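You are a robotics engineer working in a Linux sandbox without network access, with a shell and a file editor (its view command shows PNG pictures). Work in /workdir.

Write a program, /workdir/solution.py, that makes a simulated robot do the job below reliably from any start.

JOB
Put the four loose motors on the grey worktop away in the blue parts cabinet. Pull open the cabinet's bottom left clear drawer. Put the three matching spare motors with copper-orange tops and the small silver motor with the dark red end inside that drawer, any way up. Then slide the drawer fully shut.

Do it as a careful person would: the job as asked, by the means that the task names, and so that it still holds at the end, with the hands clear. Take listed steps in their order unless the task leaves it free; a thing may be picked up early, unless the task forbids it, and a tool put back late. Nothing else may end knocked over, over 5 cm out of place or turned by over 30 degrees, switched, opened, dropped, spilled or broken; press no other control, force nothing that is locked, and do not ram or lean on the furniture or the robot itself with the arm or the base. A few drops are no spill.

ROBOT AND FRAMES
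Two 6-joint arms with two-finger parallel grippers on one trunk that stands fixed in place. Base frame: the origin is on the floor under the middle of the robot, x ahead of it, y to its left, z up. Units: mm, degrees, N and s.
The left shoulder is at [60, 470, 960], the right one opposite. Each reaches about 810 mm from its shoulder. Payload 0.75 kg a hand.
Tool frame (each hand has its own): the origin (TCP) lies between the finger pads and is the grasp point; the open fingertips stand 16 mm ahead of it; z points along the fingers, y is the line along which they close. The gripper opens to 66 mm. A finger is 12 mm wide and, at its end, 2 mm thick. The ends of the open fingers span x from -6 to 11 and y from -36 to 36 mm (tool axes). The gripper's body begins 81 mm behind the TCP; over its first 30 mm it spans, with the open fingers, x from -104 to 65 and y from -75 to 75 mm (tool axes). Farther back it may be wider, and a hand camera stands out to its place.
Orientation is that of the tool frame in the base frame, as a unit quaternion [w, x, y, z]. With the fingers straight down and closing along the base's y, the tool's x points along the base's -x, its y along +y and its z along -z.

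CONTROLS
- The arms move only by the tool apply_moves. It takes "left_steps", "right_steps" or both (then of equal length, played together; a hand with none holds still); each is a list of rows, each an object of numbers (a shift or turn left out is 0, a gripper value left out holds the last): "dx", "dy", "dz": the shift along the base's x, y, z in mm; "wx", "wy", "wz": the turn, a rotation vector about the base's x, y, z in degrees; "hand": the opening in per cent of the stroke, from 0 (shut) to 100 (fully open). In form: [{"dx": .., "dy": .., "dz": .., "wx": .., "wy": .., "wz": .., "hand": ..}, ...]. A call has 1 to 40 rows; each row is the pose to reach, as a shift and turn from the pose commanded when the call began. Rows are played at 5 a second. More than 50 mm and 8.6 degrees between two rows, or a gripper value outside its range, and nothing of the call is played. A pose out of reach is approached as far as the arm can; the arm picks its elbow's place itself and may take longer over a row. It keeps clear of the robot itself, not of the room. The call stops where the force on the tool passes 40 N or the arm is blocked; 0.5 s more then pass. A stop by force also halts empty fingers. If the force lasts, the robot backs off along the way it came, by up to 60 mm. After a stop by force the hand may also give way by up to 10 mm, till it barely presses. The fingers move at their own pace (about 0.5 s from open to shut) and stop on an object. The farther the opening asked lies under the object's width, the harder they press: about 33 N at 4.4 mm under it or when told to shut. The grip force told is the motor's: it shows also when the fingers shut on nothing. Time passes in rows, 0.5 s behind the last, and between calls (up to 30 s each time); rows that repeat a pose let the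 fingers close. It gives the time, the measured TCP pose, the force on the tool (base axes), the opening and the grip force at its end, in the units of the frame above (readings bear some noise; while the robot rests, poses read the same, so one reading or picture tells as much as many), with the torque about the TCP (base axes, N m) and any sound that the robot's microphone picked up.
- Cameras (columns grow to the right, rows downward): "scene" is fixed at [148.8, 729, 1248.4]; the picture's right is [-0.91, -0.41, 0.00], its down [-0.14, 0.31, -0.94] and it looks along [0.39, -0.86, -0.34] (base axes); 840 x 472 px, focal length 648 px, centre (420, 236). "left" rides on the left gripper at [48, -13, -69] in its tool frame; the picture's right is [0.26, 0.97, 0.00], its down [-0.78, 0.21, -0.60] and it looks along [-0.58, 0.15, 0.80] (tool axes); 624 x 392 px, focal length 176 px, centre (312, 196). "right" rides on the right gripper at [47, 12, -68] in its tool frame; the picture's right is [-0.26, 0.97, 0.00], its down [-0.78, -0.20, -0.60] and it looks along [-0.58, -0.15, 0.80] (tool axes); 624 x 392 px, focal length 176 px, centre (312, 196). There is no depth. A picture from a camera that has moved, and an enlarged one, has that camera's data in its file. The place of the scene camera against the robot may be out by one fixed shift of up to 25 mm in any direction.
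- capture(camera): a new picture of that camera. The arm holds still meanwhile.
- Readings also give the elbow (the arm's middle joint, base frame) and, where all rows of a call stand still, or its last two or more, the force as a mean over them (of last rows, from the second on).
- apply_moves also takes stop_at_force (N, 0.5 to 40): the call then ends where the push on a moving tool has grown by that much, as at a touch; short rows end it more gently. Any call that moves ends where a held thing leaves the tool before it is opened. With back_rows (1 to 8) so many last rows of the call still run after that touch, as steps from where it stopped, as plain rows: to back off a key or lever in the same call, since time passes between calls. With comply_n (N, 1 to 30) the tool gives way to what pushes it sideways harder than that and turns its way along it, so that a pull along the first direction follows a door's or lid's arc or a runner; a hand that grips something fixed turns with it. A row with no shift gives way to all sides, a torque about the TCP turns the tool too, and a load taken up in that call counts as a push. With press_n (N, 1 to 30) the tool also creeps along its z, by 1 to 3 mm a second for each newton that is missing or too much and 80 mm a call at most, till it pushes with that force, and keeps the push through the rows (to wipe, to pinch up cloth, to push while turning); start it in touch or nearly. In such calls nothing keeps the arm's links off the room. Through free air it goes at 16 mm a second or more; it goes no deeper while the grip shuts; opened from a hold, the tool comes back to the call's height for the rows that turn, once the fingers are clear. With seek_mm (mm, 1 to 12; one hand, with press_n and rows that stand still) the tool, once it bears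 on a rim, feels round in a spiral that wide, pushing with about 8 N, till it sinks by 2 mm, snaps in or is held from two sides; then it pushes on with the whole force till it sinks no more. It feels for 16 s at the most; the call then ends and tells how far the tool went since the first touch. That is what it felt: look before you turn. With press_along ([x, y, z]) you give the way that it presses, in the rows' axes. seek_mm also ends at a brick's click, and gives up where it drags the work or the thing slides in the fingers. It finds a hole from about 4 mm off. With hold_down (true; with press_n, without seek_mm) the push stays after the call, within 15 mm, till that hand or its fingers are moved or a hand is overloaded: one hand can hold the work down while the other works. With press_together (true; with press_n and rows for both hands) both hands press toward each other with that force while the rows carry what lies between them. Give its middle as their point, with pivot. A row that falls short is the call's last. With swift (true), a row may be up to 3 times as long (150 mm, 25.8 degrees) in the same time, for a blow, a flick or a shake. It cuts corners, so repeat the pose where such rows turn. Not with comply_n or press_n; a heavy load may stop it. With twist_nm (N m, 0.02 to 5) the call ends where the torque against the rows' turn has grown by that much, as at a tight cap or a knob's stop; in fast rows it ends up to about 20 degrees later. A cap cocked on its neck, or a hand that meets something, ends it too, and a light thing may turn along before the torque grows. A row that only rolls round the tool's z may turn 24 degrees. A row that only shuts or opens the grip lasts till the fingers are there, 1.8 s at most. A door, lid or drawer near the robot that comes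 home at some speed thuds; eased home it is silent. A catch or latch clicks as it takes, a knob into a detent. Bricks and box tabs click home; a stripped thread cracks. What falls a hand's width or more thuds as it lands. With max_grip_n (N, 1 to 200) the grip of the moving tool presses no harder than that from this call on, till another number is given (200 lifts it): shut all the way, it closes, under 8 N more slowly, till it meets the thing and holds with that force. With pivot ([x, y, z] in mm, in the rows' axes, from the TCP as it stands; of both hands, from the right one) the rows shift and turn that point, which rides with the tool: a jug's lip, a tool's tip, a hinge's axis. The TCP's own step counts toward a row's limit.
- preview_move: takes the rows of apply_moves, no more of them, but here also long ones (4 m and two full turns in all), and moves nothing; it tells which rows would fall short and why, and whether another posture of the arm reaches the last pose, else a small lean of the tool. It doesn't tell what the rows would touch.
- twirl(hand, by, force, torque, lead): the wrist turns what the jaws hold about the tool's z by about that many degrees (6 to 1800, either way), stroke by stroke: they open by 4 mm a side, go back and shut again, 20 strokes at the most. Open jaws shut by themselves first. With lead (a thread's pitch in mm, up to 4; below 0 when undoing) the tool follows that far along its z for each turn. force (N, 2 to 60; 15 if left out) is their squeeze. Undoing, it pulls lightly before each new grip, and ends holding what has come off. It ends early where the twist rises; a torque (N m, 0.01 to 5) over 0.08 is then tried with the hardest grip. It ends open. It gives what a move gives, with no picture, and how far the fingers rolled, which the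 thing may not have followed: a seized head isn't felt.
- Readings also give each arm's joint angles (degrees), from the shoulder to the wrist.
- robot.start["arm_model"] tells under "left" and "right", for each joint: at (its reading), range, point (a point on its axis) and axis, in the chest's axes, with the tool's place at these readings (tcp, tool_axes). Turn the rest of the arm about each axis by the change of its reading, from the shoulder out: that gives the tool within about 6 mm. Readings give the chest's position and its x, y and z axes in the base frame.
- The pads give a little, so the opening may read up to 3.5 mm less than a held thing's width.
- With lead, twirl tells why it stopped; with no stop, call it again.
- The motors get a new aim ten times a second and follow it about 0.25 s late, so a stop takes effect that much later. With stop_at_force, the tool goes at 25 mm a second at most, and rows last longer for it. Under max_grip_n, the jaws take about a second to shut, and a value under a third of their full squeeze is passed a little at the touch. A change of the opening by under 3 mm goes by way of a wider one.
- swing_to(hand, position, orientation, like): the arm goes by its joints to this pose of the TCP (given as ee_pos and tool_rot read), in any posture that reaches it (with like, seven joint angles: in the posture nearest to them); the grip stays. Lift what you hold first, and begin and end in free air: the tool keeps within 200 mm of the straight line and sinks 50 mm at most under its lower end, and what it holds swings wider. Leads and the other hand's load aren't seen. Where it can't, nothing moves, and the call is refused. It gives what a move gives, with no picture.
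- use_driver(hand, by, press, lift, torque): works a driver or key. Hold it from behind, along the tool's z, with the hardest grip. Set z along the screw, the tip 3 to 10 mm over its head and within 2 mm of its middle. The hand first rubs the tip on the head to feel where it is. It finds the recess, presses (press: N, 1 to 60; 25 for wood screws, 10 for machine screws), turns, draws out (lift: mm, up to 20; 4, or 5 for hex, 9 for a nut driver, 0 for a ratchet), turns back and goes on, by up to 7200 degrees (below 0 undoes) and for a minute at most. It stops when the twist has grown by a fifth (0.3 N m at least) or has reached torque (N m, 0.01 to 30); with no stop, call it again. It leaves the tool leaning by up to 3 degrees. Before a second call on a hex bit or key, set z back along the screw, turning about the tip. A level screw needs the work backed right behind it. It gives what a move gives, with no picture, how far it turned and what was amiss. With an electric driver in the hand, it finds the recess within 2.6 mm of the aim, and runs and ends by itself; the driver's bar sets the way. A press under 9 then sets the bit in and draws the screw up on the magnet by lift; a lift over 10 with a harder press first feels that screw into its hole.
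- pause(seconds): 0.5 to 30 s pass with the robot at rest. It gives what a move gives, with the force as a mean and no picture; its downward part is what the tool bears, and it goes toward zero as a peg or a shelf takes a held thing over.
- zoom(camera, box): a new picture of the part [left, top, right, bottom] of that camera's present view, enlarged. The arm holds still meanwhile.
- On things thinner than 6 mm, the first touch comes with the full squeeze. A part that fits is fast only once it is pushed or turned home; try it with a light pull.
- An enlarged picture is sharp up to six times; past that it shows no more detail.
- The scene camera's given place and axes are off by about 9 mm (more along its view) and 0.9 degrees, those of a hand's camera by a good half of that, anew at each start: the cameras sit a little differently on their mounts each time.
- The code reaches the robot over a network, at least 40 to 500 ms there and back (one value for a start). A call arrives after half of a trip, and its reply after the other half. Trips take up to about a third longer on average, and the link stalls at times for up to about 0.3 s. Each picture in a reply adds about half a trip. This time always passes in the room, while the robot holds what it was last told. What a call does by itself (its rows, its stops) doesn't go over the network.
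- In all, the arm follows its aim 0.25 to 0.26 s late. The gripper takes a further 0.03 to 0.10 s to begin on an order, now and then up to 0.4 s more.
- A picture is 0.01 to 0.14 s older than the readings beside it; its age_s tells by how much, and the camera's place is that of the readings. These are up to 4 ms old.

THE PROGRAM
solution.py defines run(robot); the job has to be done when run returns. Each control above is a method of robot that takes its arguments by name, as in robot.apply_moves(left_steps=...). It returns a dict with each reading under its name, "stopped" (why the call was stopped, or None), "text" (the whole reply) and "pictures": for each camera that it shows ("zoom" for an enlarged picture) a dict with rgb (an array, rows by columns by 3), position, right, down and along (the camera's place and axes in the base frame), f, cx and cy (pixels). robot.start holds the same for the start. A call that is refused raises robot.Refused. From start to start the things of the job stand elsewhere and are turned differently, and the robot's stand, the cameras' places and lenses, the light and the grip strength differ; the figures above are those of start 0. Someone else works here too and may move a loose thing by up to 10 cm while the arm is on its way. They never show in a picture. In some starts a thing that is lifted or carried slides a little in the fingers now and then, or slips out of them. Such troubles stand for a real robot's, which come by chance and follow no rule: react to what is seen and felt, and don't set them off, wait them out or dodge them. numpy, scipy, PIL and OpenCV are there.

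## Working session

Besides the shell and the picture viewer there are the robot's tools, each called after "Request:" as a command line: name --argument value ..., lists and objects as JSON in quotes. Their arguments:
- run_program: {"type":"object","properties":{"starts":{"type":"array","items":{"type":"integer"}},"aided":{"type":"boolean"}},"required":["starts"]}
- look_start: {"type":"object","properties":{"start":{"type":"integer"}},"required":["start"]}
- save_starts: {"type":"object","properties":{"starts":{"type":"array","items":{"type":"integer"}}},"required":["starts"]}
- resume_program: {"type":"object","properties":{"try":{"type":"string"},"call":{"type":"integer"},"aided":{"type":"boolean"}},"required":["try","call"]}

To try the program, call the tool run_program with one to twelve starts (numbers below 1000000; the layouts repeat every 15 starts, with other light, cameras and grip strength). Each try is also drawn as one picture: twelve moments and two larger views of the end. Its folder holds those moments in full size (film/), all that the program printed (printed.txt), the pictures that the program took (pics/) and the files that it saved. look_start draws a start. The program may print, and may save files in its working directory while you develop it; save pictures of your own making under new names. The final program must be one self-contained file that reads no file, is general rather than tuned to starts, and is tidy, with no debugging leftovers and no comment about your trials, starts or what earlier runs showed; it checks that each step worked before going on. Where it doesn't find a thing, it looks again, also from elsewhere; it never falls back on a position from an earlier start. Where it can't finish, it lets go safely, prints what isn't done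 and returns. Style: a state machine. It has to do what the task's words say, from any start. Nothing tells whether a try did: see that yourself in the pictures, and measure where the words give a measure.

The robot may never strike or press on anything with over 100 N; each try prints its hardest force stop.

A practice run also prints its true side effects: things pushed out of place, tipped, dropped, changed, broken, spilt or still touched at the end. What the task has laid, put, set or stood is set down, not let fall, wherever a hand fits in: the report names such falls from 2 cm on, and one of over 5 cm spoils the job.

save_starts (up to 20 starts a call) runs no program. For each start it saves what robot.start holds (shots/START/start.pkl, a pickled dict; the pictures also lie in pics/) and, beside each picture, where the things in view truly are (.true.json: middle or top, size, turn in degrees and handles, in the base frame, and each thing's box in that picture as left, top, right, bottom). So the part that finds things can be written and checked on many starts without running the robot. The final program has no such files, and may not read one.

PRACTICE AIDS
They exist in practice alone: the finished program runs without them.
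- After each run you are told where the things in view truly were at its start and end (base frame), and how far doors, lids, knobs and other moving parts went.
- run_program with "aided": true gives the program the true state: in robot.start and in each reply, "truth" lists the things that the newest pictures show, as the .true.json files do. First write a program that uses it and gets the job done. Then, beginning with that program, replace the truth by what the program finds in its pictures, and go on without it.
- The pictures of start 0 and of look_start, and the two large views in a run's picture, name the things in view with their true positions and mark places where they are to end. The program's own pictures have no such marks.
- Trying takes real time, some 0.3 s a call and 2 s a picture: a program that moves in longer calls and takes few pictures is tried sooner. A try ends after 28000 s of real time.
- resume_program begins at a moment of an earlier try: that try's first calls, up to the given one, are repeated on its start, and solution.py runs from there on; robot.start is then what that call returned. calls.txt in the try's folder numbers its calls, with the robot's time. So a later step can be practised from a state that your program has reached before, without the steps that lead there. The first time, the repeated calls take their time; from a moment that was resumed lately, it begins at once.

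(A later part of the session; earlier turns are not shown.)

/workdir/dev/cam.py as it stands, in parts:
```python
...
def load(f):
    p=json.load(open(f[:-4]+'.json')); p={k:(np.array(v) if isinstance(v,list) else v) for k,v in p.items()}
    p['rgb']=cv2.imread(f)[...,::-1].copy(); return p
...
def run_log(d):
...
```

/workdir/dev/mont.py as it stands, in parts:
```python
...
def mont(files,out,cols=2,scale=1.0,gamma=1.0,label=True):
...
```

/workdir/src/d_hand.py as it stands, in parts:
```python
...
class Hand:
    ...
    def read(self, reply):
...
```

```bash
cd /workdir && cat src/a_head.py src/b_arm.py
```

```text
"""Put the four loose motors away in the bottom left drawer of the parts cabinet.

The left hand does the work. It first calibrates its arm and camera on the
labels of the cabinet; from then on everything is in the cabinet frame: the
origin lies on the worktop under the middle of the drawer's front, x points
into the cabinet, y to the left and z up (mm, degrees).
"""
import cv2
import numpy as np
from scipy.optimize import least_squares
from scipy.spatial.transform import Rotation

# The cabinet and its drawers.
PITCH_Y, PITCH_Z = 97.0, 97.33
CABINET_Y, CABINET_TOP, CABINET_DEPTH = (-345.5, 54.5), 300.0, 150.0
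LABEL_HALF, LABEL_Z = (25.0, 6.5), 77.0
FRAME_DEPTH = 4.5
TAB_HALF, TAB_LENGTH, TAB_Z = 27.5, 16.0, 57.0
TRAVEL = 125.0
WORKTOP_HEIGHT = 780.0

STROKE = 66.0


class Trouble(Exception):
    """A step did not work out; the message says which."""


# ---------------------------------------------------------------- geometry

def turn(rotvec):
    return Rotation.from_rotvec(rotvec, degrees=True).as_matrix()


def rotvec(matrix):
    return Rotation.from_matrix(matrix).as_rotvec(degrees=True)


def pose(position, axes=np.eye(3)):
    out = np.eye(4)
    out[:3, :3], out[:3, 3] = axes, position
    return out


def moved(frame, shift):
    return pose(frame[:3, 3] + shift, frame[:3, :3])


def apply(frame, points):
    return np.asarray(points, float) @ frame[:3, :3].T + frame[:3, 3]


def aim(heading, tilt, roll=0.0):
    """Tool axes with the fingers leaning by tilt from straight down toward heading."""
    return turn([0, 0, heading]) @ turn([0, 180 - tilt, 0]) @ turn([0, 0, roll])


def unit(vector):
    vector = np.asarray(vector, float)
    return vector / np.linalg.norm(vector, axis=-1, keepdims=True)


# ---------------------------------------------------------------- kinematics

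class Chain:
    """Forward and inverse kinematics of one arm, in the base frame."""

    JOINTS = [0, 1, 3, 4, 5, 6]
    LINK_MASSES = (0.8, 0.75, 0.9)

    def __init__(self, start, side):
        model = start["arm_model"][side]
        chest = pose(start["chest position"], np.array(start["chest axes"]).T)
        self.zero = np.array(model["at"])[self.JOINTS]
        self.limits = np.array(model["range"])[self.JOINTS]
        self.points = apply(chest, np.array(model["point"])[self.JOINTS])
        self.axes = unit(np.array(model["axis"])[self.JOINTS] @ chest[:3, :3].T)
        self.tool = chest @ pose(model["tcp"], turn(rotvec(np.array(model["tool_axes"]).T)))

    def unfold(self, q):
        """The tool's pose, and each joint's axis and a point on it."""
        steps = turn(self.axes * (q - self.zero)[:, None])
        frame, axes, points = np.eye(4), [], []
        for step, axis, point in zip(steps, self.axes, self.points):
            axes.append(frame[:3, :3] @ axis)
            points.append(apply(frame, point))
            frame = frame @ pose(point - step @ point, step)
        return frame @ self.tool, np.array(axes), np.array(points)

    def forward(self, q):
        return self.unfold(q)[0]

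    def inverse(self, goal, seed):
        """The joint angles next to seed that reach goal, or None."""
        q = np.array(seed, float)
        for _ in range(40):
            tool, axes, points = self.unfold(q)
            miss = np.r_[goal[:3, 3] - tool[:3, 3], 3.5 * rotvec(goal[:3, :3] @ tool[:3, :3].T)]
            if np.abs(miss).max() < 0.03:
                inside = (q > self.limits[:, 0] + 2).all() and (q < self.limits[:, 1] - 2).all()
                return q if inside else None
            jacobian = np.c_[np.radians(np.cross(axes, tool[:3, 3] - points)), 3.5 * axes].T
            step = np.linalg.solve(jacobian.T @ jacobian + 0.01 * np.eye(6), jacobian.T @ miss)
            q += step * min(1.0, 25 / np.abs(step).max())
        return None

    def gravity(self, q):
        """The torque of the arm's weight on each joint (N m)."""
        tool, axes, points = self.unfold(q)
        centres = (0.35 * points[1] + 0.65 * points[2], 0.4 * points[2] + 0.6 * points[4],
                   apply(tool, [-8, 0, -115]))
        torque = np.zeros(6)
        for centre, mass, joints in zip(centres, self.LINK_MASSES, (2, 3, 6)):
            lever = np.cross(centre - points[:joints], [0, 0, -9.8e-3 * mass])
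            torque[:joints] += (lever * axes[:joints]).sum(1)
        return torque


class Calibration:
    """Where the hand truly is in the cabinet frame, fitted to sightings of the labels.

    The unknowns are the joints' offsets and sag, the camera's seat on the hand
    and the cabinet's pose.
    """

    OFFSET, SAG, SEAT_TURN, SEAT_SHIFT, TURN, SHIFT = (
        slice(0, 6), slice(6, 12), slice(12, 15), slice(15, 18), slice(18, 21), slice(21, 24))
    SPREAD = np.array([1.5, 0.7, 0.7, 3, 3, 3, 1e-3, 0.05, 0.08, 0.3, 0.3, 1e-3,
                       0.35, 0.35, 0.35, 3.5, 3.5, 3.5, 0.15, 0.15, 3, 60, 60, 8])

    def __init__(self, chain):
        self.chain = chain
        self.guess = pose([650, 200, WORKTOP_HEIGHT])
        self.values = np.zeros(len(self.SPREAD))
        self.covariance = np.diag(self.SPREAD ** 2)
        self.sightings = []

    def cabinet(self, values=None):
        """The cabinet frame in the base frame."""
        values = self.values if values is None else values
        return self.guess @ pose(values[self.SHIFT], turn(values[self.TURN]))

    def bend(self, torque, values=None):
        values = self.values if values is None else values
        return values[self.OFFSET] + values[self.SAG] * torque

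    def tool(self, q, values=None, torque=None):
        """The true pose of the tool at these joint readings."""
        torque = self.chain.gravity(q) if torque is None else torque
        return np.linalg.inv(self.cabinet(values)) @ self.chain.forward(q + self.bend(torque, values))

    def joints(self, goal, seed):
        """The joint readings that truly bring the tool to goal, or None."""
        q = self.chain.inverse(self.cabinet() @ goal, seed + self.values[self.OFFSET])
        return None if q is None else q - self.bend(self.chain.gravity(q))

    def camera(self, shot, values=None):
        """The true pose of the camera that took a shot."""
        values = self.values if values is None else values
        seat = pose(values[self.SEAT_SHIFT], turn(values[self.SEAT_TURN]))
        return self.tool(shot.q, values, shot.torque) @ shot.seat @ seat

    def misses(self, shot, labels, rays, values=None):
        """How far the rays pass the labels' middles, on the cabinet's front."""
        camera = self.camera(shot, values)
        rays = rays @ camera[:3, :3].T
        return (camera[:3, 3] - rays * (camera[0, 3] / rays[:, :1]) - labels)[:, 1:]

    def add(self, shot, labels, rays):
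        """Fit again with one more sighting; one that contradicts the rest is dropped."""
        sightings = [old for old in self.sightings if old[0] is not shot] + [(shot, labels, rays)]

        def residuals(scaled):
            parts = []
            for sighting in sightings:
                miss = self.misses(*sighting, scaled * self.SPREAD)
                parts += [(miss - miss.mean(0)).ravel() / 0.2, miss.mean(0) / 0.3]
            data = np.concatenate(parts)
            return np.r_[data / (1 + (data / 3) ** 2) ** 0.25, scaled]

        fit = least_squares(residuals, self.values / self.SPREAD, max_nfev=25, xtol=1e-4, ftol=1e-4)
        values = fit.x * self.SPREAD
        worst = max(np.median(np.abs(self.misses(*sighting, values)).max(1)) for sighting in sightings)
        if worst > 1.5:
            return False
        self.sightings, self.values = sightings, values
        self.covariance = np.linalg.inv(fit.jac.T @ fit.jac) * np.outer(self.SPREAD, self.SPREAD)
        return True

    def samples(self, count):
        """Other values of the unknowns that the sightings allow."""
        return np.random.default_rng(0).multivariate_normal(self.values, self.covariance, count)

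    def doubt(self, q):
        """How far the tool may be from where it is thought to be (mm, one sigma)."""
        places = np.array([self.tool(q, values)[:3, 3] for values in self.samples(40)])
        return float(np.linalg.norm(places.std(0)))
```

```bash
cd /workdir && cat src/c_cab.py src/d_hand.py
```

```text
# ---------------------------------------------------------------- pictures

class Shot:
    """A picture of the hand camera with the joint readings that go with it."""

    def __init__(self, picture, q, chain):
        self.rgb = np.asarray(picture["rgb"], np.float32)
        self.f, self.centre = picture["f"], np.array([picture["cx"], picture["cy"]])
        self.q, self.torque = q, chain.gravity(q)
        axes = turn(rotvec(np.c_[picture["right"], picture["down"], picture["along"]]))
        self.seat = np.linalg.inv(chain.forward(q)) @ pose(picture["position"], axes)
        self.camera = None

    def pixels(self, points, camera=None):
        camera = self.camera if camera is None else camera
        local = (points - camera[:3, 3]) @ camera[:3, :3]
        return self.centre + self.f * local[..., :2] / np.maximum(local[..., 2:], 1.0)

    def rays(self, pixels):
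        """Directions of pixels in the camera's axes."""
        flat = (np.asarray(pixels, float) - self.centre) / self.f
        return np.concatenate([flat, np.ones(flat.shape[:-1] + (1,))], -1)


def sample(image, pixels, outside=np.nan):
    """The image's values at pixels (an array of any shape by two)."""
    flat = (pixels.reshape(-1, 2) - 0.5).astype(np.float32)
    count = len(flat)
    flat = np.resize(flat, (-(-count // 1024), 1024, 2))
    values = cv2.remap(image, flat, None, cv2.INTER_LINEAR, borderValue=(outside,) * 4)
    return values.reshape((-1,) + image.shape[2:])[:count].reshape(pixels.shape[:-1] + image.shape[2:])


# ---------------------------------------------------------------- seeing the cabinet

LABELS = np.array([[0, -PITCH_Y * column, LABEL_Z + PITCH_Z * row]
                   for row in range(3) for column in range(4)])


def frame_points():
    """Points on the blue bars of the cabinet's front, and to either side of each."""
    bars = [([FRAME_DEPTH, y, z + PITCH_Z * row], [0, 14, 0])
            for y in (49, -48.5, -145.5, -242.5, -340) for row in range(3) for z in (28, 52, 76)]
    bars += [([FRAME_DEPTH, y - PITCH_Y * column, z], [0, 0, 14])
             for z in (4, 101, 198.3, 296) for column in range(4) for y in (-24, 0, 24)]
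    middle, across = np.array(bars).transpose(1, 0, 2)
    return np.array([middle, middle + across, middle - across])


def match_frame(shot, guesses):
    """The camera pose near one of the guesses that best lays the blue bars on the picture."""
    smooth = cv2.GaussianBlur(shot.rgb, (0, 0), 0.7)
    blue = np.log((smooth[..., 2] + 12) / (smooth[..., 0] + 12))
    points = frame_points()
    middle = points[0].mean(0)
    per_mm = shot.f / np.linalg.norm(guesses[:, :3, 3].mean(0) - middle)
    random = np.random.default_rng(0)
    cameras = guesses
    for blur, keep, angle, shift in ((4.5, 60, 2.5, 8), (3, 20, 1.5, 4), (2, 8, 0.8, 2),
                                     (1.5, 4, 0.4, 1), (1.5, 1, 0, 0)):
        image = cv2.GaussianBlur(blue, (0, 0), blur * per_mm)
        scores = []
        for part in np.array_split(cameras, 1 + len(cameras) // 1500):
            local = (points.reshape(1, -1, 3) - part[:, None, :3, 3]) @ part[:, :3, :3]
            pixels = shot.centre + shot.f * local[..., :2] / np.maximum(local[..., 2:], 1.0)
            on, left, right = sample(image, pixels).reshape(len(part), 3, -1).transpose(1, 0, 2)
            ridge = np.clip(on - np.maximum(left, right), -0.03, None)
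            scores.append(np.nansum(ridge / (1 + ridge), 1))
        scores = np.concatenate(scores)
        best = cameras[np.argsort(-scores)[:keep]]
        cameras = best[random.integers(len(best), size=2500)]
        swing = turn(random.normal(0, angle, (len(cameras), 3)))
        cameras[:, :3, :3] = swing @ cameras[:, :3, :3]
        cameras[:, :3, 3] = (np.einsum("nij,nj->ni", swing, cameras[:, :3, 3] - middle) + middle
                             + random.normal(0, shift, (len(cameras), 3)) * [1.5, 0.7, 0.7])
        cameras[:len(best)] = best
    return best[0], scores.max()


def find_label(shot, light, camera, middle, reach):
    """The middle of a drawer's label near where it is expected, or None."""
    middle, step = np.array(middle, float), 0.125
    for axis, span in ((2, reach), (1, reach), (2, 1.5), (1, 1.5)):
        half, breadth = LABEL_HALF[axis - 1], LABEL_HALF[2 - axis] - 2.5
        across = np.arange(-half - span - 1.5, half + span + 1.51, step)
        points = np.zeros((len(across), 21, 3)) + middle
        points[..., axis] += across[:, None]
        points[..., 3 - axis] += np.linspace(-breadth, breadth, 21)
        pixels = shot.pixels(points, camera)
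        profile = sample(light, pixels).mean(1)
        if np.isnan(profile).any() or np.linalg.norm(pixels[-1, 10] - pixels[0, 10]) < 0.8 * np.ptp(across):
            return None
        rise = profile[12:] - profile[:-12]
        apart = int(round(2 * half / step))
        edges = np.minimum(rise[:-apart], -rise[apart:])
        peak = int(np.argmax(edges))
        if edges[peak] < 0.07 or not 5 <= peak < len(edges) - 5:
            return None
        places = []
        for sign, index in ((1, peak), (-1, peak + apart)):
            near = np.arange(max(index - 10, 0), min(index + 11, len(rise)))
            weight = np.clip(sign * rise[near] - 0.5 * (sign * rise[near]).max(), 0, None)
            places.append(weight @ across[near + 6] / weight.sum())
        middle[axis] += np.mean(places)
        if span < reach and abs(places[1] - places[0] - 2 * half) > 0.9 + 0.02 * half:
            return None
    return middle


def find_labels(shot, camera, labels, reach):
    """Those of the labels that the shot shows, and the rays to their middles."""
    light = np.log(shot.rgb[..., :2].mean(2) + 10)
    found = [(label, find_label(shot, light, camera, label, reach)) for label in labels]
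    found = np.array([pair for pair in found if pair[1] is not None]).reshape(-1, 2, 3)
    return found[:, 0], shot.rays(shot.pixels(found[:, 1], camera))


# ---------------------------------------------------------------- moving a hand

class Hand:
    """One arm: plays paths of joint angles and makes up for the joints' friction."""

    # How far each joint's command has to lead it, going down and going up (degrees).
    LEAD = np.array([[-0.15, 0.25], [-1.2, 0.75], [-1.55, -0.5], [0, 0], [0.1, 0.75], [0, 0]])
    ROW_KEYS = ("dx", "dy", "dz", "wx", "wy", "wz")

    def __init__(self, robot, side):
        self.robot, self.side = robot, side
        self.chain = Chain(robot.start, side)
        self.calibration = Calibration(self.chain)
        self.lead = self.LEAD.copy()
        self.opening = 100.0
        self.read(robot.start)
        self.command = self.q.copy()

    def read(self, reply):
        side = self.side
        w, x, y, z = reply[side + "_tool_rot"]
        told = pose(reply[side + "_ee_pos"], Rotation.from_quat([x, y, z, w]).as_matrix())
        rounded = np.array(reply[side + "_joint angles"])[Chain.JOINTS]
        fine = self.chain.inverse(told, rounded)
        self.q = rounded if fine is None or np.abs(fine - rounded).max() > 0.5 else fine
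        self.width = reply[side + "_width"]
        self.force = np.array(reply[side + "_force"])
        self.stopped = reply["stopped"]
        self.reply = reply

    @property
    def tool(self):
        return self.calibration.tool(self.q)

    def send(self, commands, **options):
        """Play commanded joint angles, a row each; False if the call was stopped."""
        for first in range(0, len(commands), 40):
            part = commands[first:first + 40]
            origin, rows = self.chain.forward(self.command), []
            for q in part:
                goal = self.chain.forward(q)
                step = np.r_[goal[:3, 3] - origin[:3, 3], rotvec(goal[:3, :3] @ origin[:3, :3].T)]
                rows.append(dict(zip(self.ROW_KEYS, map(float, step)), hand=float(self.opening)))
            self.read(self.robot.apply_moves(**{self.side + "_steps": rows}, **options))
            self.command = self.q.copy() if self.stopped else part[-1].copy()
            if self.stopped:
                return False
        return True

    def follow(self, path, pace=25.0, **options):
        """Go through the joint angles of path at about pace mm a row."""
        path = np.array([self.q] + list(path))
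        tools = [self.chain.forward(q) for q in path]
        lengths = [max(np.linalg.norm(b[:3, 3] - a[:3, 3]) / pace,
                       np.linalg.norm(rotvec(b[:3, :3] @ a[:3, :3].T)) / min(6.5, pace / 3),
                       np.abs(change).max() / 12, 1e-6)
                   for a, b, change in zip(tools, tools[1:], np.diff(path, axis=0))]
        along = np.r_[0, np.cumsum(lengths)]
        count = int(np.ceil(along[-1])) + 1
        speeds = np.minimum(np.minimum(np.arange(count), np.arange(count)[::-1]) + 1, 2)
        marks = np.cumsum(speeds) / speeds.sum() * along[-1]
        wanted = np.array([np.interp(marks, along, joint) for joint in path.T]).T
        lead, anchor = self.command - self.q, self.q.copy()
        way, commands = np.zeros(6), []
        for q in wanted:
            going = np.abs(q - anchor) > 0.06
            way[going], anchor[going] = np.sign(q - anchor)[going], q[going]
            needed = np.where(way == 0, lead, np.where(way > 0, self.lead[:, 1], self.lead[:, 0]))
            lead = lead + np.clip(needed - lead, -1.0, 1.0)
            commands.append(q + lead)
        commands.append(wanted[-1] + needed)
        before = self.q
        done = self.send(commands, **options)
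        if done:
            self.learn(way, wanted[-1], before)
        return done

    def learn(self, way, wanted, before):
        """Adjust the leads by what the last move fell short or overshot."""
        for joint in np.flatnonzero(way):
            side = int(way[joint] > 0)
            self.lead[joint, side] += 0.7 * (wanted[joint] - self.q[joint]) * (joint not in (3, 5))
        self.lead = np.clip(self.lead, self.LEAD - 1.3, self.LEAD + 1.3)

    def line(self, goal, start=None, seed=None):
        """Joint angles along the straight line to goal, or None where it is out of reach."""
        start = self.tool if start is None else start
        q = self.q if seed is None else seed
        shift, swing = goal[:3, 3] - start[:3, 3], rotvec(goal[:3, :3] @ start[:3, :3].T)
        count = int(max(np.linalg.norm(shift) / 15, np.linalg.norm(swing) / 5)) + 1
        path = []
        for part in np.arange(1, count + 1) / count:
            q = self.calibration.joints(pose(start[:3, 3] + part * shift, turn(part * swing) @ start[:3, :3]), q)
            if q is None:
                return None
            path.append(q)
        return path

    def go(self, goal, pace=25.0, within=None, **options):
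        """Move straight to goal, and correct until the tool is within so many mm of it."""
        for _ in range(4):
            path = self.line(goal)
            if path is None:
                raise Trouble("a pose is out of the arm's reach")
            if not self.follow(path, pace, **options):
                return False
            if within is None or np.linalg.norm(self.tool[:3, 3] - goal[:3, 3]) <= within:
                break
        return True

    def grip(self, width, **options):
        """Ask for an opening (mm) and wait for the fingers."""
        self.opening = float(np.clip(100 * width / STROKE, 0, 100))
        self.send([self.command] * 3, **options)
        return self.width

    def look(self, box=None):
        """A picture of the hand's camera, or of a part of its view."""
        if box is None:
            picture = self.robot.capture(camera=self.side)["pictures"][self.side]
        else:
            picture = self.robot.zoom(camera=self.side, box=[int(v) for v in box])["pictures"]["zoom"]
        shot = Shot(picture, self.q, self.chain)
        shot.camera = self.calibration.camera(shot)
        return shot
```

```bash
cd /workdir && cat dev/tcal.py dev/cam.py dev/probe_lib.py dev/p2.py dev/mont.py; ls runs/004_start3 runs/004_start3/pics | head -30; python3 - <<'E'
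import pickle,json
s=pickle.load(open('/workdir/shots/0/start.pkl','rb'))
print(s.keys())
print(open('/workdir/shots/0/pics/'+[f for f in __import__('os').listdir('/workdir/shots/0/pics') if 'scene' in f and 'true' in f][0]).read()[:2500])
E
```

```text
import sys,time; sys.path.insert(0,'/workdir/dev')
exec(''.join(open('/workdir/src/'+f).read() for f in ('a_head.py','b_arm.py','c_cab.py')))
from cam import load, run_log
np.set_printoptions(precision=2,suppress=True,linewidth=200)
for d in sys.argv[1:]:
    L,S=run_log(d); ch=Chain(L[0][2],'left'); cal=Calibration(ch)
    for k in (0,2,6,7,10,12,4,15):
        G=[s for s in S if s['k']['tag']=='p%d'%k]; q=np.array(G[0]['r']['left_joint angles'])[Chain.JOINTS]
        shots=[Shot(load(s['file']),q,ch) for s in G]; t=time.time()
        if not cal.sightings:
            rng=np.random.default_rng(0); n=25000; c0=cal.camera(shots[0])
            g=np.tile(c0,(n,1,1)); g[:,:3,:3]=turn(rng.normal(0,3,(n,3)))@c0[:3,:3]; g[:,:3,3]+=rng.uniform(-1,1,(n,3))*[110,200,15]
        else: g=np.array([cal.camera(shots[0],v) for v in cal.samples(300)])
        cam,sc=match_frame(shots[0],g); t1=time.time()-t
        F=[find_labels(s,cam,LABELS,6) for s in shots[::-1]]
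        lab=np.vstack([f[0] for f in F]); ry=np.vstack([f[1] for f in F]); i=np.unique(lab,axis=0,return_index=True)[1]
        pre=cal.misses(shots[0],lab[i],ry[i]).mean(0) if len(i) else 0
        ok=len(i) and cal.add(shots[0],lab[i],ry[i])
        n0=len(i)
        F=[find_labels(s,cal.camera(s),LABELS,4) for s in shots[::-1]]
        lab=np.vstack([f[0] for f in F]); ry=np.vstack([f[1] for f in F]); i=np.unique(lab,axis=0,return_index=True)[1]
        ok=len(i) and cal.add(shots[0],lab[i],ry[i])
        qd=cal.joints(pose([-60,0,36],aim(0,20,180)),np.array([30,30,60,-20,50,-130.]))
        print(k,'score %.1f'%sc,n0,len(i),ok,'worst %.2f'%np.abs(cal.misses(*cal.sightings[-1])).max(),'pre',pre,'dcam',cam[:3,3]-cal.camera(shots[0])[:3,3],'t %.1f %.1f'%(t1,time.time()-t),'doubt %.1f'%cal.doubt(qd))
    print(cal.values)
    v=cal.values; seat=shots[0].seat@pose(v[15:18],turn(v[12:15])); X=apply(np.linalg.inv(seat),[7.5,0,16.5]); print('tip px',X[:2]/X[2]*176+[312,196])
import json, cv2, numpy as np, glob, pickle
def load(f):
    p=json.load(open(f[:-4]+'.json')); p={k:(np.array(v) if isinstance(v,list) else v) for k,v in p.items()}
    p['rgb']=cv2.imread(f)[...,::-1].copy(); return p
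def proj(p,X):
    d=np.array(X,float)-p['position']; z=d@p['along']
    return np.stack([p['cx']+p['f']*(d@p['right'])/z, p['cy']+p['f']*(d@p['down'])/z],-1)
def rect(p,o,ex,ey,w,h,s):
    a,b=np.meshgrid(np.arange(int(w*s))/s,np.arange(int(h*s))/s)
    X=np.array(o)+a[...,None]*np.array(ex)+b[...,None]*np.array(ey)
    uv=(proj(p,X)-0.5).astype(np.float32)
    return cv2.remap(p['rgb'],uv[...,0],uv[...,1],cv2.INTER_CUBIC)
def run_log(d):
    L=pickle.load(open(d+'/log.pkl','rb'))
    fs=[f for f in sorted(glob.glob(d+'/pics/*.png')) if not f.split('/')[-1].startswith('000')]
    out=[];last=L[0][2]
    for n,k,r in L[1:]:
        if 'clock' in r: last=r
        if n in('capture','zoom'): out.append(dict(file=fs[len(out)],k=k,r=last,truth=r.get('truth'),kind=n))
    return L,out
import numpy as np, pickle
from scipy.spatial.transform import Rotation as Rot
LOG=[]
def ori(az,t,roll=0):
    az,t=np.radians([az,t])
    z=np.array([np.sin(t)*np.cos(az),np.sin(t)*np.sin(az),-np.cos(t)]); y=np.array([-np.sin(az),np.cos(az),0])
    return np.c_[np.cross(y,z),y,z]@Rot.from_euler('z',roll,degrees=True).as_matrix()
def proj(p,X):
    d=np.array(X)-p['position']; z=d@p['along']
    return p['cx']+p['f']*(d@p['right'])/z, p['cy']+p['f']*(d@p['down'])/z
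class B:
    def __init__(s,robot):
        s.r=robot; s.last=robot.start; s.n=0
        s.cmd={h:s.pose(h) for h in('left','right')}
        LOG.append(('start',{},{k:v for k,v in robot.start.items() if k!='pictures'}))
    def pose(s,h):
        q=s.last[h+'_tool_rot']; return np.array(s.last[h+'_ee_pos']),Rot.from_quat(q[1:]+q[:1]).as_matrix()
    def call(s,name,tag='',**k):
        r=getattr(s.r,name)(**k); s.n+=1
        if 'clock' in r: s.last=r
        LOG.append((name,dict(k,tag=tag,cmd=dict(s.cmd)),{a:b for a,b in r.items() if a!='pictures'}))
        return r
    def go(s,h,p,R,step=30,hand=None,tag='',hold=0,**k):
        p0,R0=s.cmd[h]; d=np.array(p,float)-p0; w=Rot.from_matrix(R@R0.T).as_rotvec(degrees=True)
        n=int(max(1,np.ceil(np.linalg.norm(d)/step),np.ceil(np.linalg.norm(w)/6)))
        rows=[dict(zip('dx dy dz wx wy wz'.split(),map(float,np.r_[d,w]*min(1,i/n)))) for i in range(1,n+1+hold)]
        if hand is not None:
            for r in rows: r['hand']=hand
        s.cmd[h]=(np.array(p,float),R)
        r=s.call('apply_moves',tag=tag,**{h+'_steps':rows},**k)
        if r['stopped']: print(s.n,'STOP',r['stopped'])
        return r
    def scene(s,X,w,tag=''):
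        u,v=proj(s.r.start['pictures']['scene'],X)
        u=np.clip(u,w,840-w); v=np.clip(v,w*0.562,472-w*0.562)
        return s.call('zoom',tag=tag,camera='scene',box=[int(u-w),int(v-w*0.562),int(u+w),int(v+w*0.562)])
    def save(s): pickle.dump(LOG,open('log.pkl','wb'))
def run(robot):
    b=B(robot)
    T={t['name']:t for t in robot.start['truth']}
    h=np.array(T['bottom left parts cabinet drawer']['handles'][0])
    b.go('right',[250,-380,1060],ori(20,0))
    def shot(tag):
        b.call('capture',tag=tag,camera='left')
        for x in (52,312):
            for y in (30,196):
                b.call('zoom',tag=tag,camera='left',box=[x,y,x+260,y+163])
    P=[((-280,-60,220),-15,55,0),((-250,-80,190),-20,20,0),((-200,-100,130),-25,30,0),((-200,-200,90),-40,35,0),((-150,-190,100),-20,45,0),((-140,-130,70),-20,35,0),((-140,-130,90),-20,25,-40),((-200,-80,90),-20,25,30),
       ((-260,20,70),-10,20,0),((-200,40,80),-20,40,0),((-150,0,60),0,55,0),((-90,0,40),0,55,0),((-50,0,20),0,55,0),((-120,0,40),0,55,0),((-120,0,120),0,30,0),((-120,-30,90),-10,30,0)]
    for k,(off,az,t,ro) in enumerate(P):
        b.go('left',h+off,ori(az,t,ro),tag='p%d'%k,hold=1)
        shot('p%d'%k)
    c=robot.start['pictures']['scene']['position']
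    p=h+[-230,-50,130]
    a=np.degrees(np.arctan2(*(c-p)[1::-1])); a=(a+90+90)%180-90
    for da in (0,90):
        for hand in (100,42,0):
            b.go('left',p,ori(a+(da if a<-30 else -da),0),hand=hand,hold=4,tag='g')
            b.scene(p+[0,0,75],150,tag='g')
            if da==0: b.call('capture',tag='f%d'%hand,camera='left'); b.call('zoom',tag='f%d'%hand,camera='left',box=[220,105,400,218])
    b.save()
import sys, cv2, numpy as np
def mont(files,out,cols=2,scale=1.0,gamma=1.0,label=True):
    ims=[cv2.imread(f) if isinstance(f,str) else f for f in files]
    h=max(i.shape[0] for i in ims); w=max(i.shape[1] for i in ims)
    rows=(len(ims)+cols-1)//cols
    M=np.zeros((rows*h,cols*w,3),np.uint8)
    for k,i in enumerate(ims):
        i=(255*(i/255.)**gamma).astype(np.uint8).copy()
        if label and isinstance(files[k],str): cv2.putText(i,files[k].split('/')[-1][:-4],(3,14),0,0.5,(0,255,255),1)
        M[k//cols*h:k//cols*h+i.shape[0],k%cols*w:k%cols*w+i.shape[1]]=i
    if scale!=1: M=cv2.resize(M,None,fx=scale,fy=scale,interpolation=cv2.INTER_AREA if scale<1 else cv2.INTER_CUBIC)
    cv2.imwrite(out,M)
if __name__=='__main__':
    mont(sys.argv[5:],sys.argv[1],int(sys.argv[2]),float(sys.argv[3]),float(sys.argv[4]))
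runs/004_start3:
calls.txt
film
film.png
log.pkl
pics
printed.txt
solution.py

runs/004_start3/pics:
000_left.json
000_left.png
000_right.json
000_right.png
000_scene.json
000_scene.png
004_left.json
004_left.png
005_zoom.json
005_zoom.png
006_zoom.json
006_zoom.png
007_zoom.json
007_zoom.png
008_zoom.json
008_zoom.png
010_left.json
010_left.png
011_zoom.json
011_zoom.png
dict_keys(['stopped', 'text', 'clock', 'left_ee_pos', 'left_tool_rot', 'left_force', 'left_moment', 'left_width', 'left_grip_force', 'left_joint angles', 'left_elbow', 'right_ee_pos', 'right_tool_rot', 'right_force', 'right_moment', 'right_width', 'right_grip_force', 'right_joint angles', 'right_elbow', 'chest position', 'chest axes', 'pictures', 'arm_model'])
{"time_s": 0.0, "things": [{"name": "bottom left parts cabinet drawer", "centre": [715.0, 205.0, 820.0], "handles": [[632.0, 205.0, 837.0]], "moves": "slides", "axis": [-1.0, 0.0, 0.0], "now": 0.0, "shut_open": [0.0, 125.0], "box": [185, 327, 242, 425]}, {"name": "spare motor", "centre": [487.0, 187.0, 799.0], "size": [28.0, 28.0, 39.0], "yaw": -65.0, "tilt": 0, "foot_top_z": [780.0, 819.0], "box": [326, 410, 350, 446]}, {"name": "spare motor", "centre": [472.0, 5.0, 799.0], "size": [28.0, 28.0, 39.0], "yaw": -90.0, "tilt": 0, "foot_top_z": [780.0, 819.0], "box": [406, 342, 427, 372]}, {"name": "spare motor", "centre": [548.0, 62.0, 799.0], "size": [28.0, 28.0, 39.0], "yaw": 177.0, "tilt": 0, "foot_top_z": [780.0, 819.0], "box": [337, 348, 358, 379]}, {"name": "small brushed motor", "centre": [564.0, 16.0, 792.0], "size": [24.0, 27.0, 24.0], "yaw": 175.0, "tilt": 0, "foot_top_z": [780.0, 804.0], "box": [342, 337, 366, 357]}, {"name": "pen pot", "centre": [420.0, -120.0, 829.0], "size": [80.0, 80.0, 98.0], "yaw": -90.0, "tilt": 0, "foot_top_z": [780.0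, 878.0], "box": [455, 266, 514, 350]}, {"name": "kitchen scale tare button", "centre": [268.0, 414.0, 769.0], "handles": [[268.0, 414.0, 771.0]], "moves": "slides", "axis": [0.0, 0.0, -1.0], "now": -0.0, "shut_open": [0.0, 2.0]}, {"name": "top left parts cabinet drawer", "centre": [715.0, 205.0, 1015.0], "handles": [[632.0, 205.0, 1032.0]], "moves": "slides", "axis": [-1.0, 0.0, 0.0], "now": 0.0, "shut_open": [0.0, 125.0], "box": [165, 170, 231, 268]}, {"name": "kitchen scale", "centre": [350.0, 475.0, 759.0], "size": [170.0, 220.0, 18.0], "yaw": -86.0, "tilt": 0, "foot_top_z": [750.0, 768.0]}, {"name": "top second parts cabinet drawer", "centre": [715.0, 108.0, 1015.0], "handles": [[632.0, 108.0, 1032.0]], "moves": "slides", "axis": [-1.0, 0.0, 0.0], "now": 0.0, "shut_open": [0.0, 125.0], "box": [230, 154, 283, 240]}, {"name": "middle left parts cabinet drawer", "centre": [715.0, 205.0, 917.0], "handles": [[632.0, 205.0, 934.0]], "moves": "slides", "axis": [-1.0, 0.0, 0.0], "now": 0.0, "shut_open": [0.0, 125.0], "box": [176, 252, 237, 350]}, {"name": "pencil", "centre": [612.0, -10.0, 784.0], "size": [172.0, 8.0, 8.0], "yaw": -78.0, "tilt": 0, "foot_top_z": [780.0, 788.0], "box": [311, 312, 354, 370]}, {"name": "middle second parts cabinet drawer", "centre": [715.0, 108.0, 917.0], "handles": [[632.0, 108.0, 934.0]], "moves": "slides", "axis": [-1.0, 0.0, 0.0], "now": 0.0, "shut_open": [0.0, 125.0], "box": [23
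```

View /workdir/start0/pics/000_scene.png

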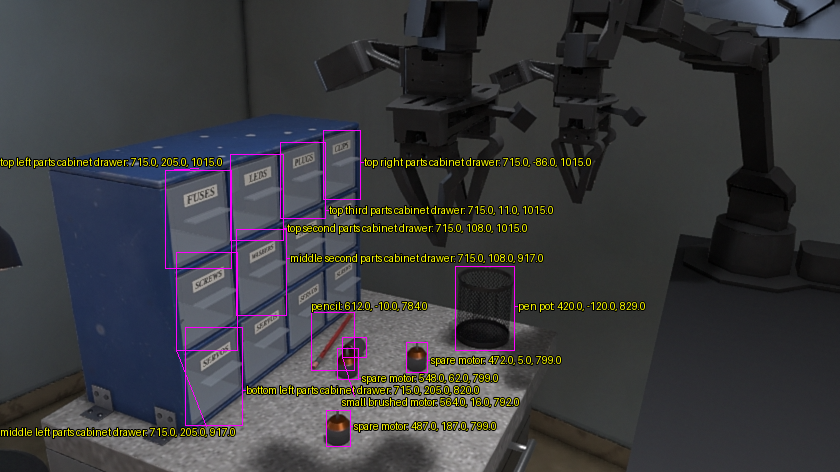

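```bash
cd /workdir && python3 - <<'E'
import sys; sys.path.insert(0,'dev')
from cam import *; from mont import mont
L,S=run_log('runs/004_start3')
fs=[s['file'] for s in S if s['kind']=='capture' and s['k']['tag'] in('p0','p1','p2','p4','p6','p10')]
mont(fs,'dev/m.png',2,1.25,0.8)
print([load(s['file'])['rgb'].shape for s in S[:3]], load(S[1]['file'])['f'])
E
```

```text
[(392, 624, 3), (392, 624, 3), (392, 624, 3)] 422.3
```

View /workdir/dev/m.png

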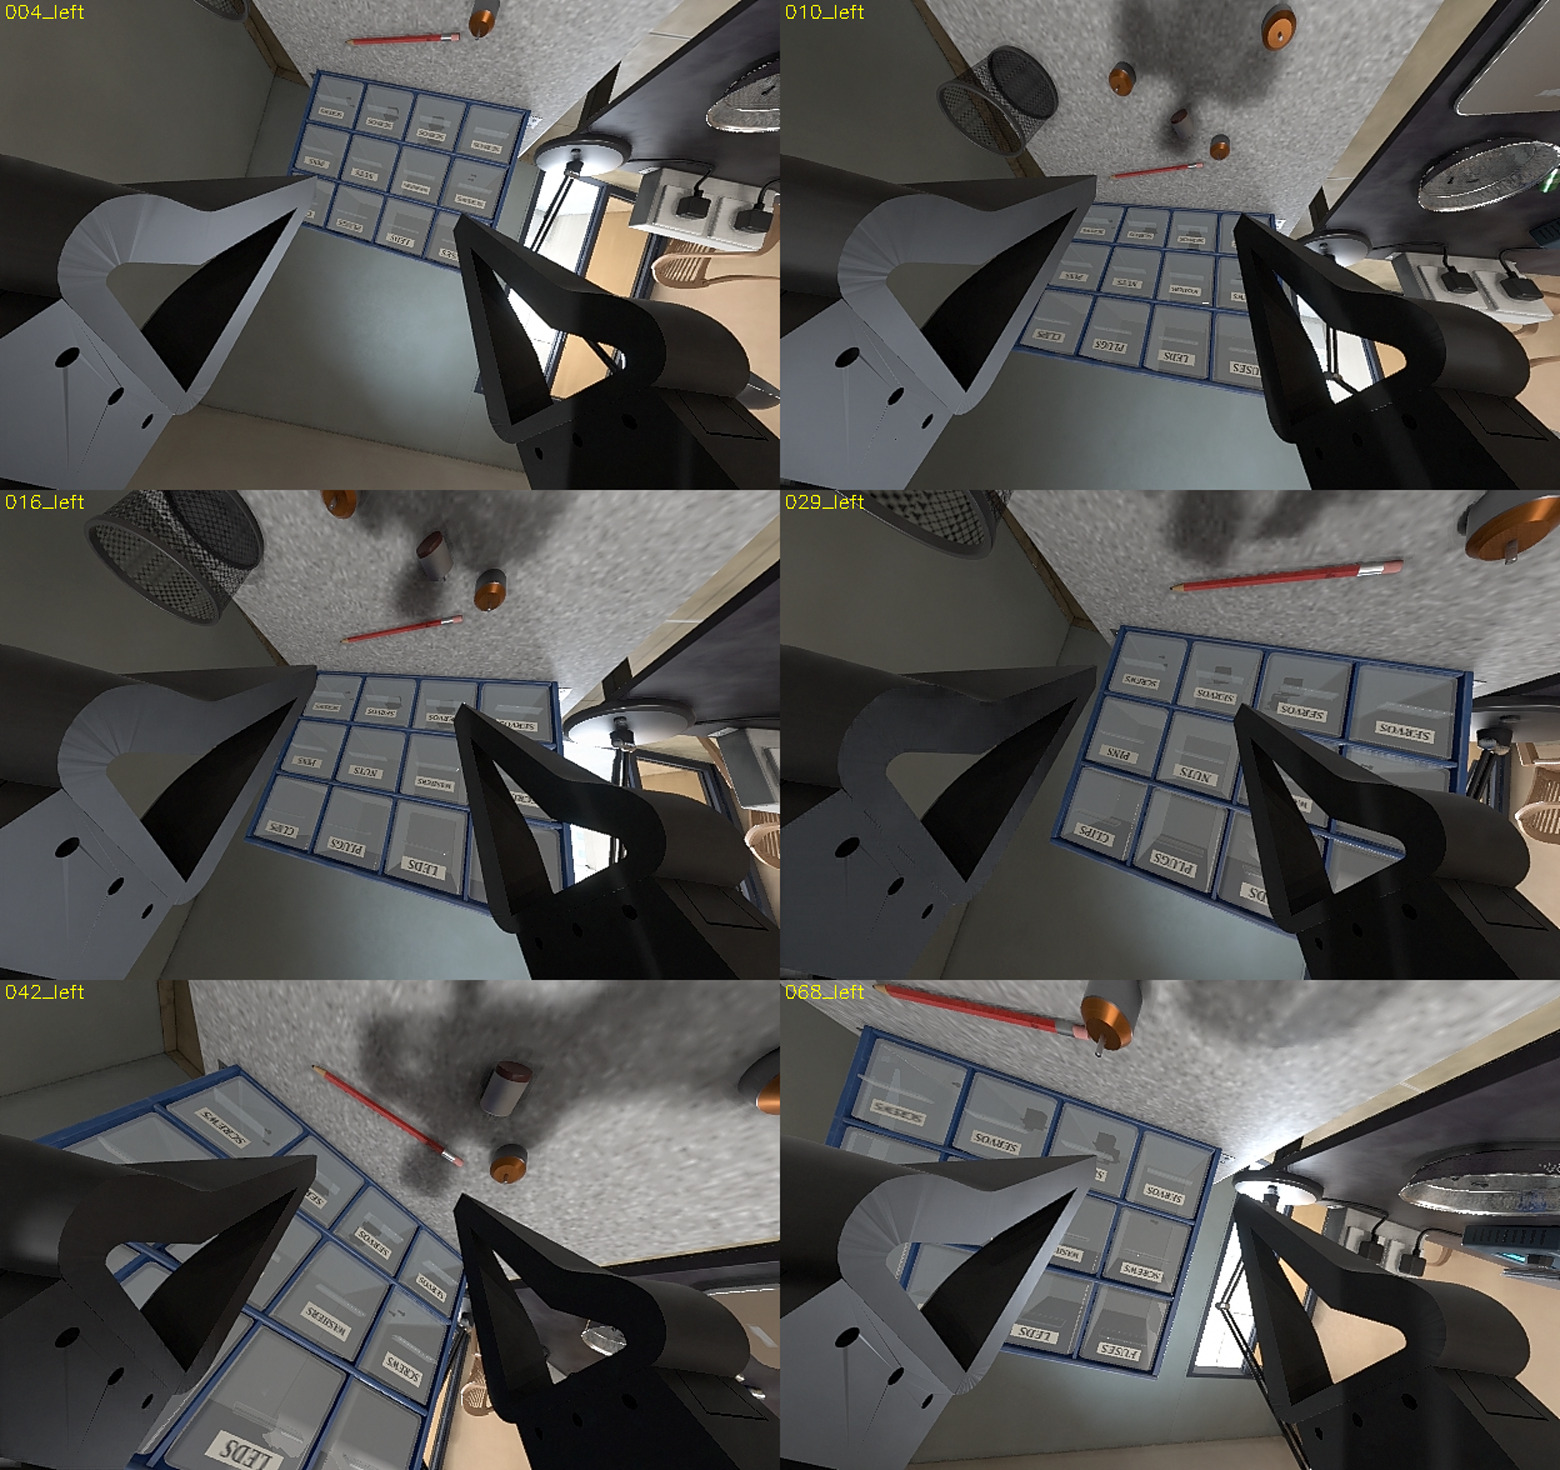

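```bash
cd /workdir && python3 - <<'E'
import pickle,numpy as np
np.set_printoptions(precision=1,suppress=True,linewidth=200)
for k in (0,2,8):
    s=pickle.load(open(f'shots/{k}/start.pkl','rb'))
    m=s['arm_model']['left']
    print(k,np.array(m['range']).tolist(),np.array(m['point'])[:2],s['chest position'],s['left_joint angles'],s['right_ee_pos'])
for k in range(15):
    s=pickle.load(open(f'shots/{k}/start.pkl','rb')); print(k,s['left_ee_pos'],s['left_joint angles'],s['right_ee_pos'],s['chest position'])
E
cat runs/004_start3/calls.txt | head -8; cat runs/004_start3/printed.txt | head
```

```text
0 [[-175.0, 175.0], [-104.0, 70.0], [0.0, 0.0], [2.0, 178.0], [-175.0, 175.0], [-105.0, 126.0], [-175.0, 175.0]] [[ 60. 470. -48.]
 [ 60. 470.   0.]] [-0.1, 0.0, 959.9] [39.1, 1.4, 0.0, 83.3, -0.1, 96.0, 39.0] [288.6, -33.1, 1058.3]
2 [[-175.0, 175.0], [-104.0, 70.0], [0.0, 0.0], [2.0, 178.0], [-175.0, 175.0], [-105.0, 126.0], [-175.0, 175.0]] [[ 61.2 483.3 -56. ]
 [ 61.2 484.1  -7.9]] [-1.3, -14.2, 959.9] [-0.1, -51.8, 0.0, 157.7, 0.1, 63.0, 0.2] [187.7, -470.2, 913.4]
8 [[-175.0, 175.0], [-104.0, 70.0], [0.0, 0.0], [2.0, 178.0], [-175.0, 175.0], [-105.0, 126.0], [-175.0, 175.0]] [[ 60. 470. -48.]
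 [ 60. 470.   0.]] [0.0, -0.2, 960.1] [15.6, -0.4, 0.0, 84.4, -0.1, 96.7, 15.6] [286.2, -46.3, 1059.1]
0 [342.2, 241.2, 1086.6] [39.1, 1.4, 0.0, 83.3, -0.1, 96.0, 39.0] [288.6, -33.1, 1058.3] [-0.1, 0.0, 959.9]
1 [282.7, 214.0, 1139.9] [49.0, -1.6, 0.0, 76.5, 0.0, 105.6, 48.9] [277.0, -84.4, 1084.7] [0.0, 0.1, 960.0]
2 [188.2, 469.6, 914.2] [-0.1, -51.8, 0.0, 157.7, 0.1, 63.0, 0.2] [187.7, -470.2, 913.4] [-1.3, -14.2, 959.9]
3 [293.2, 199.3, 1104.5] [49.3, 0.6, 0.0, 80.9, 0.0, 99.1, 49.1] [286.2, -43.0, 1058.5] [0.1, 0.0, 960.0]
4 [333.6, 306.5, 1061.4] [30.9, -7.4, 0.0, 98.2, 0.0, 89.7, 30.8] [289.9, -8.8, 1058.7] [0.0, -0.1, 959.9]
5 [410.8, 374.7, 1103.0] [15.2, 1.9, 0.0, 79.5, 0.0, 99.3, 15.0] [396.0, -471.1, 1036.9] [-0.1, -0.1, 960.0]
6 [273.8, 224.8, 1146.2] [48.9, -3.9, 0.0, 77.9, 0.0, 106.6, 48.8] [285.6, -49.9, 1058.6] [-0.1, 0.2, 959.9]
7 [294.4, 197.6, 1103.4] [49.3, 0.9, 0.0, 80.6, -0.1, 99.0, 49.2] [287.8, -38.9, 1058.6] [-0.0, -0.2, 960.1]
8 [400.4, 375.0, 1091.7] [15.6, -0.4, 0.0, 84.4, -0.1, 96.7, 15.6] [286.2, -46.3, 1059.1] [0.0, -0.2, 960.1]
9 [322.4, 267.0, 1103.0] [37.7, -4.5, 0.0, 87.0, 0.0, 98.0, 37.6] [288.1, -34.7, 1058.4] [0.0, 0.1, 959.9]
10 [274.5, 225.0, 1138.6] [48.9, -4.3, 0.0, 79.8, 0.0, 105.0, 48.8] [289.9, -4.6, 1058.2] [-0.0, 0.0, 959.9]
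11 [307.9, 282.9, 1087.5] [37.0, -8.8, 0.0, 94.7, 0.2, 94.7, 36.9] [286.3, -47.6, 1058.2] [0.1, 0.0, 960.1]
12 [350.3, 229.1, 1060.3] [39.7, 3.8, 0.0, 85.3, 0.1, 91.6, 39.6] [285.6, -50.0, 1058.6] [0.1, -0.1, 959.9]
13 [327.6, 260.2, 1100.2] [38.1, -2.9, 0.0, 85.8, 0.0, 97.7, 38.0] [286.5, -42.7, 1058.9] [0.1, -0.2, 959.9]
14 [340.7, 242.7, 1097.7] [39.0, 1.3, 0.0, 81.3, 0.0, 98.2, 38.9] [288.5, -27.5, 1058.7] [-0.1, -0.0, 959.9]
1 3.0 s apply_moves
2 5.8 s apply_moves
3 5.9 s capture
4 6.1 s zoom
5 6.3 s zoom
6 6.4 s zoom
7 6.6 s zoom
8 8.6 s apply_moves
```

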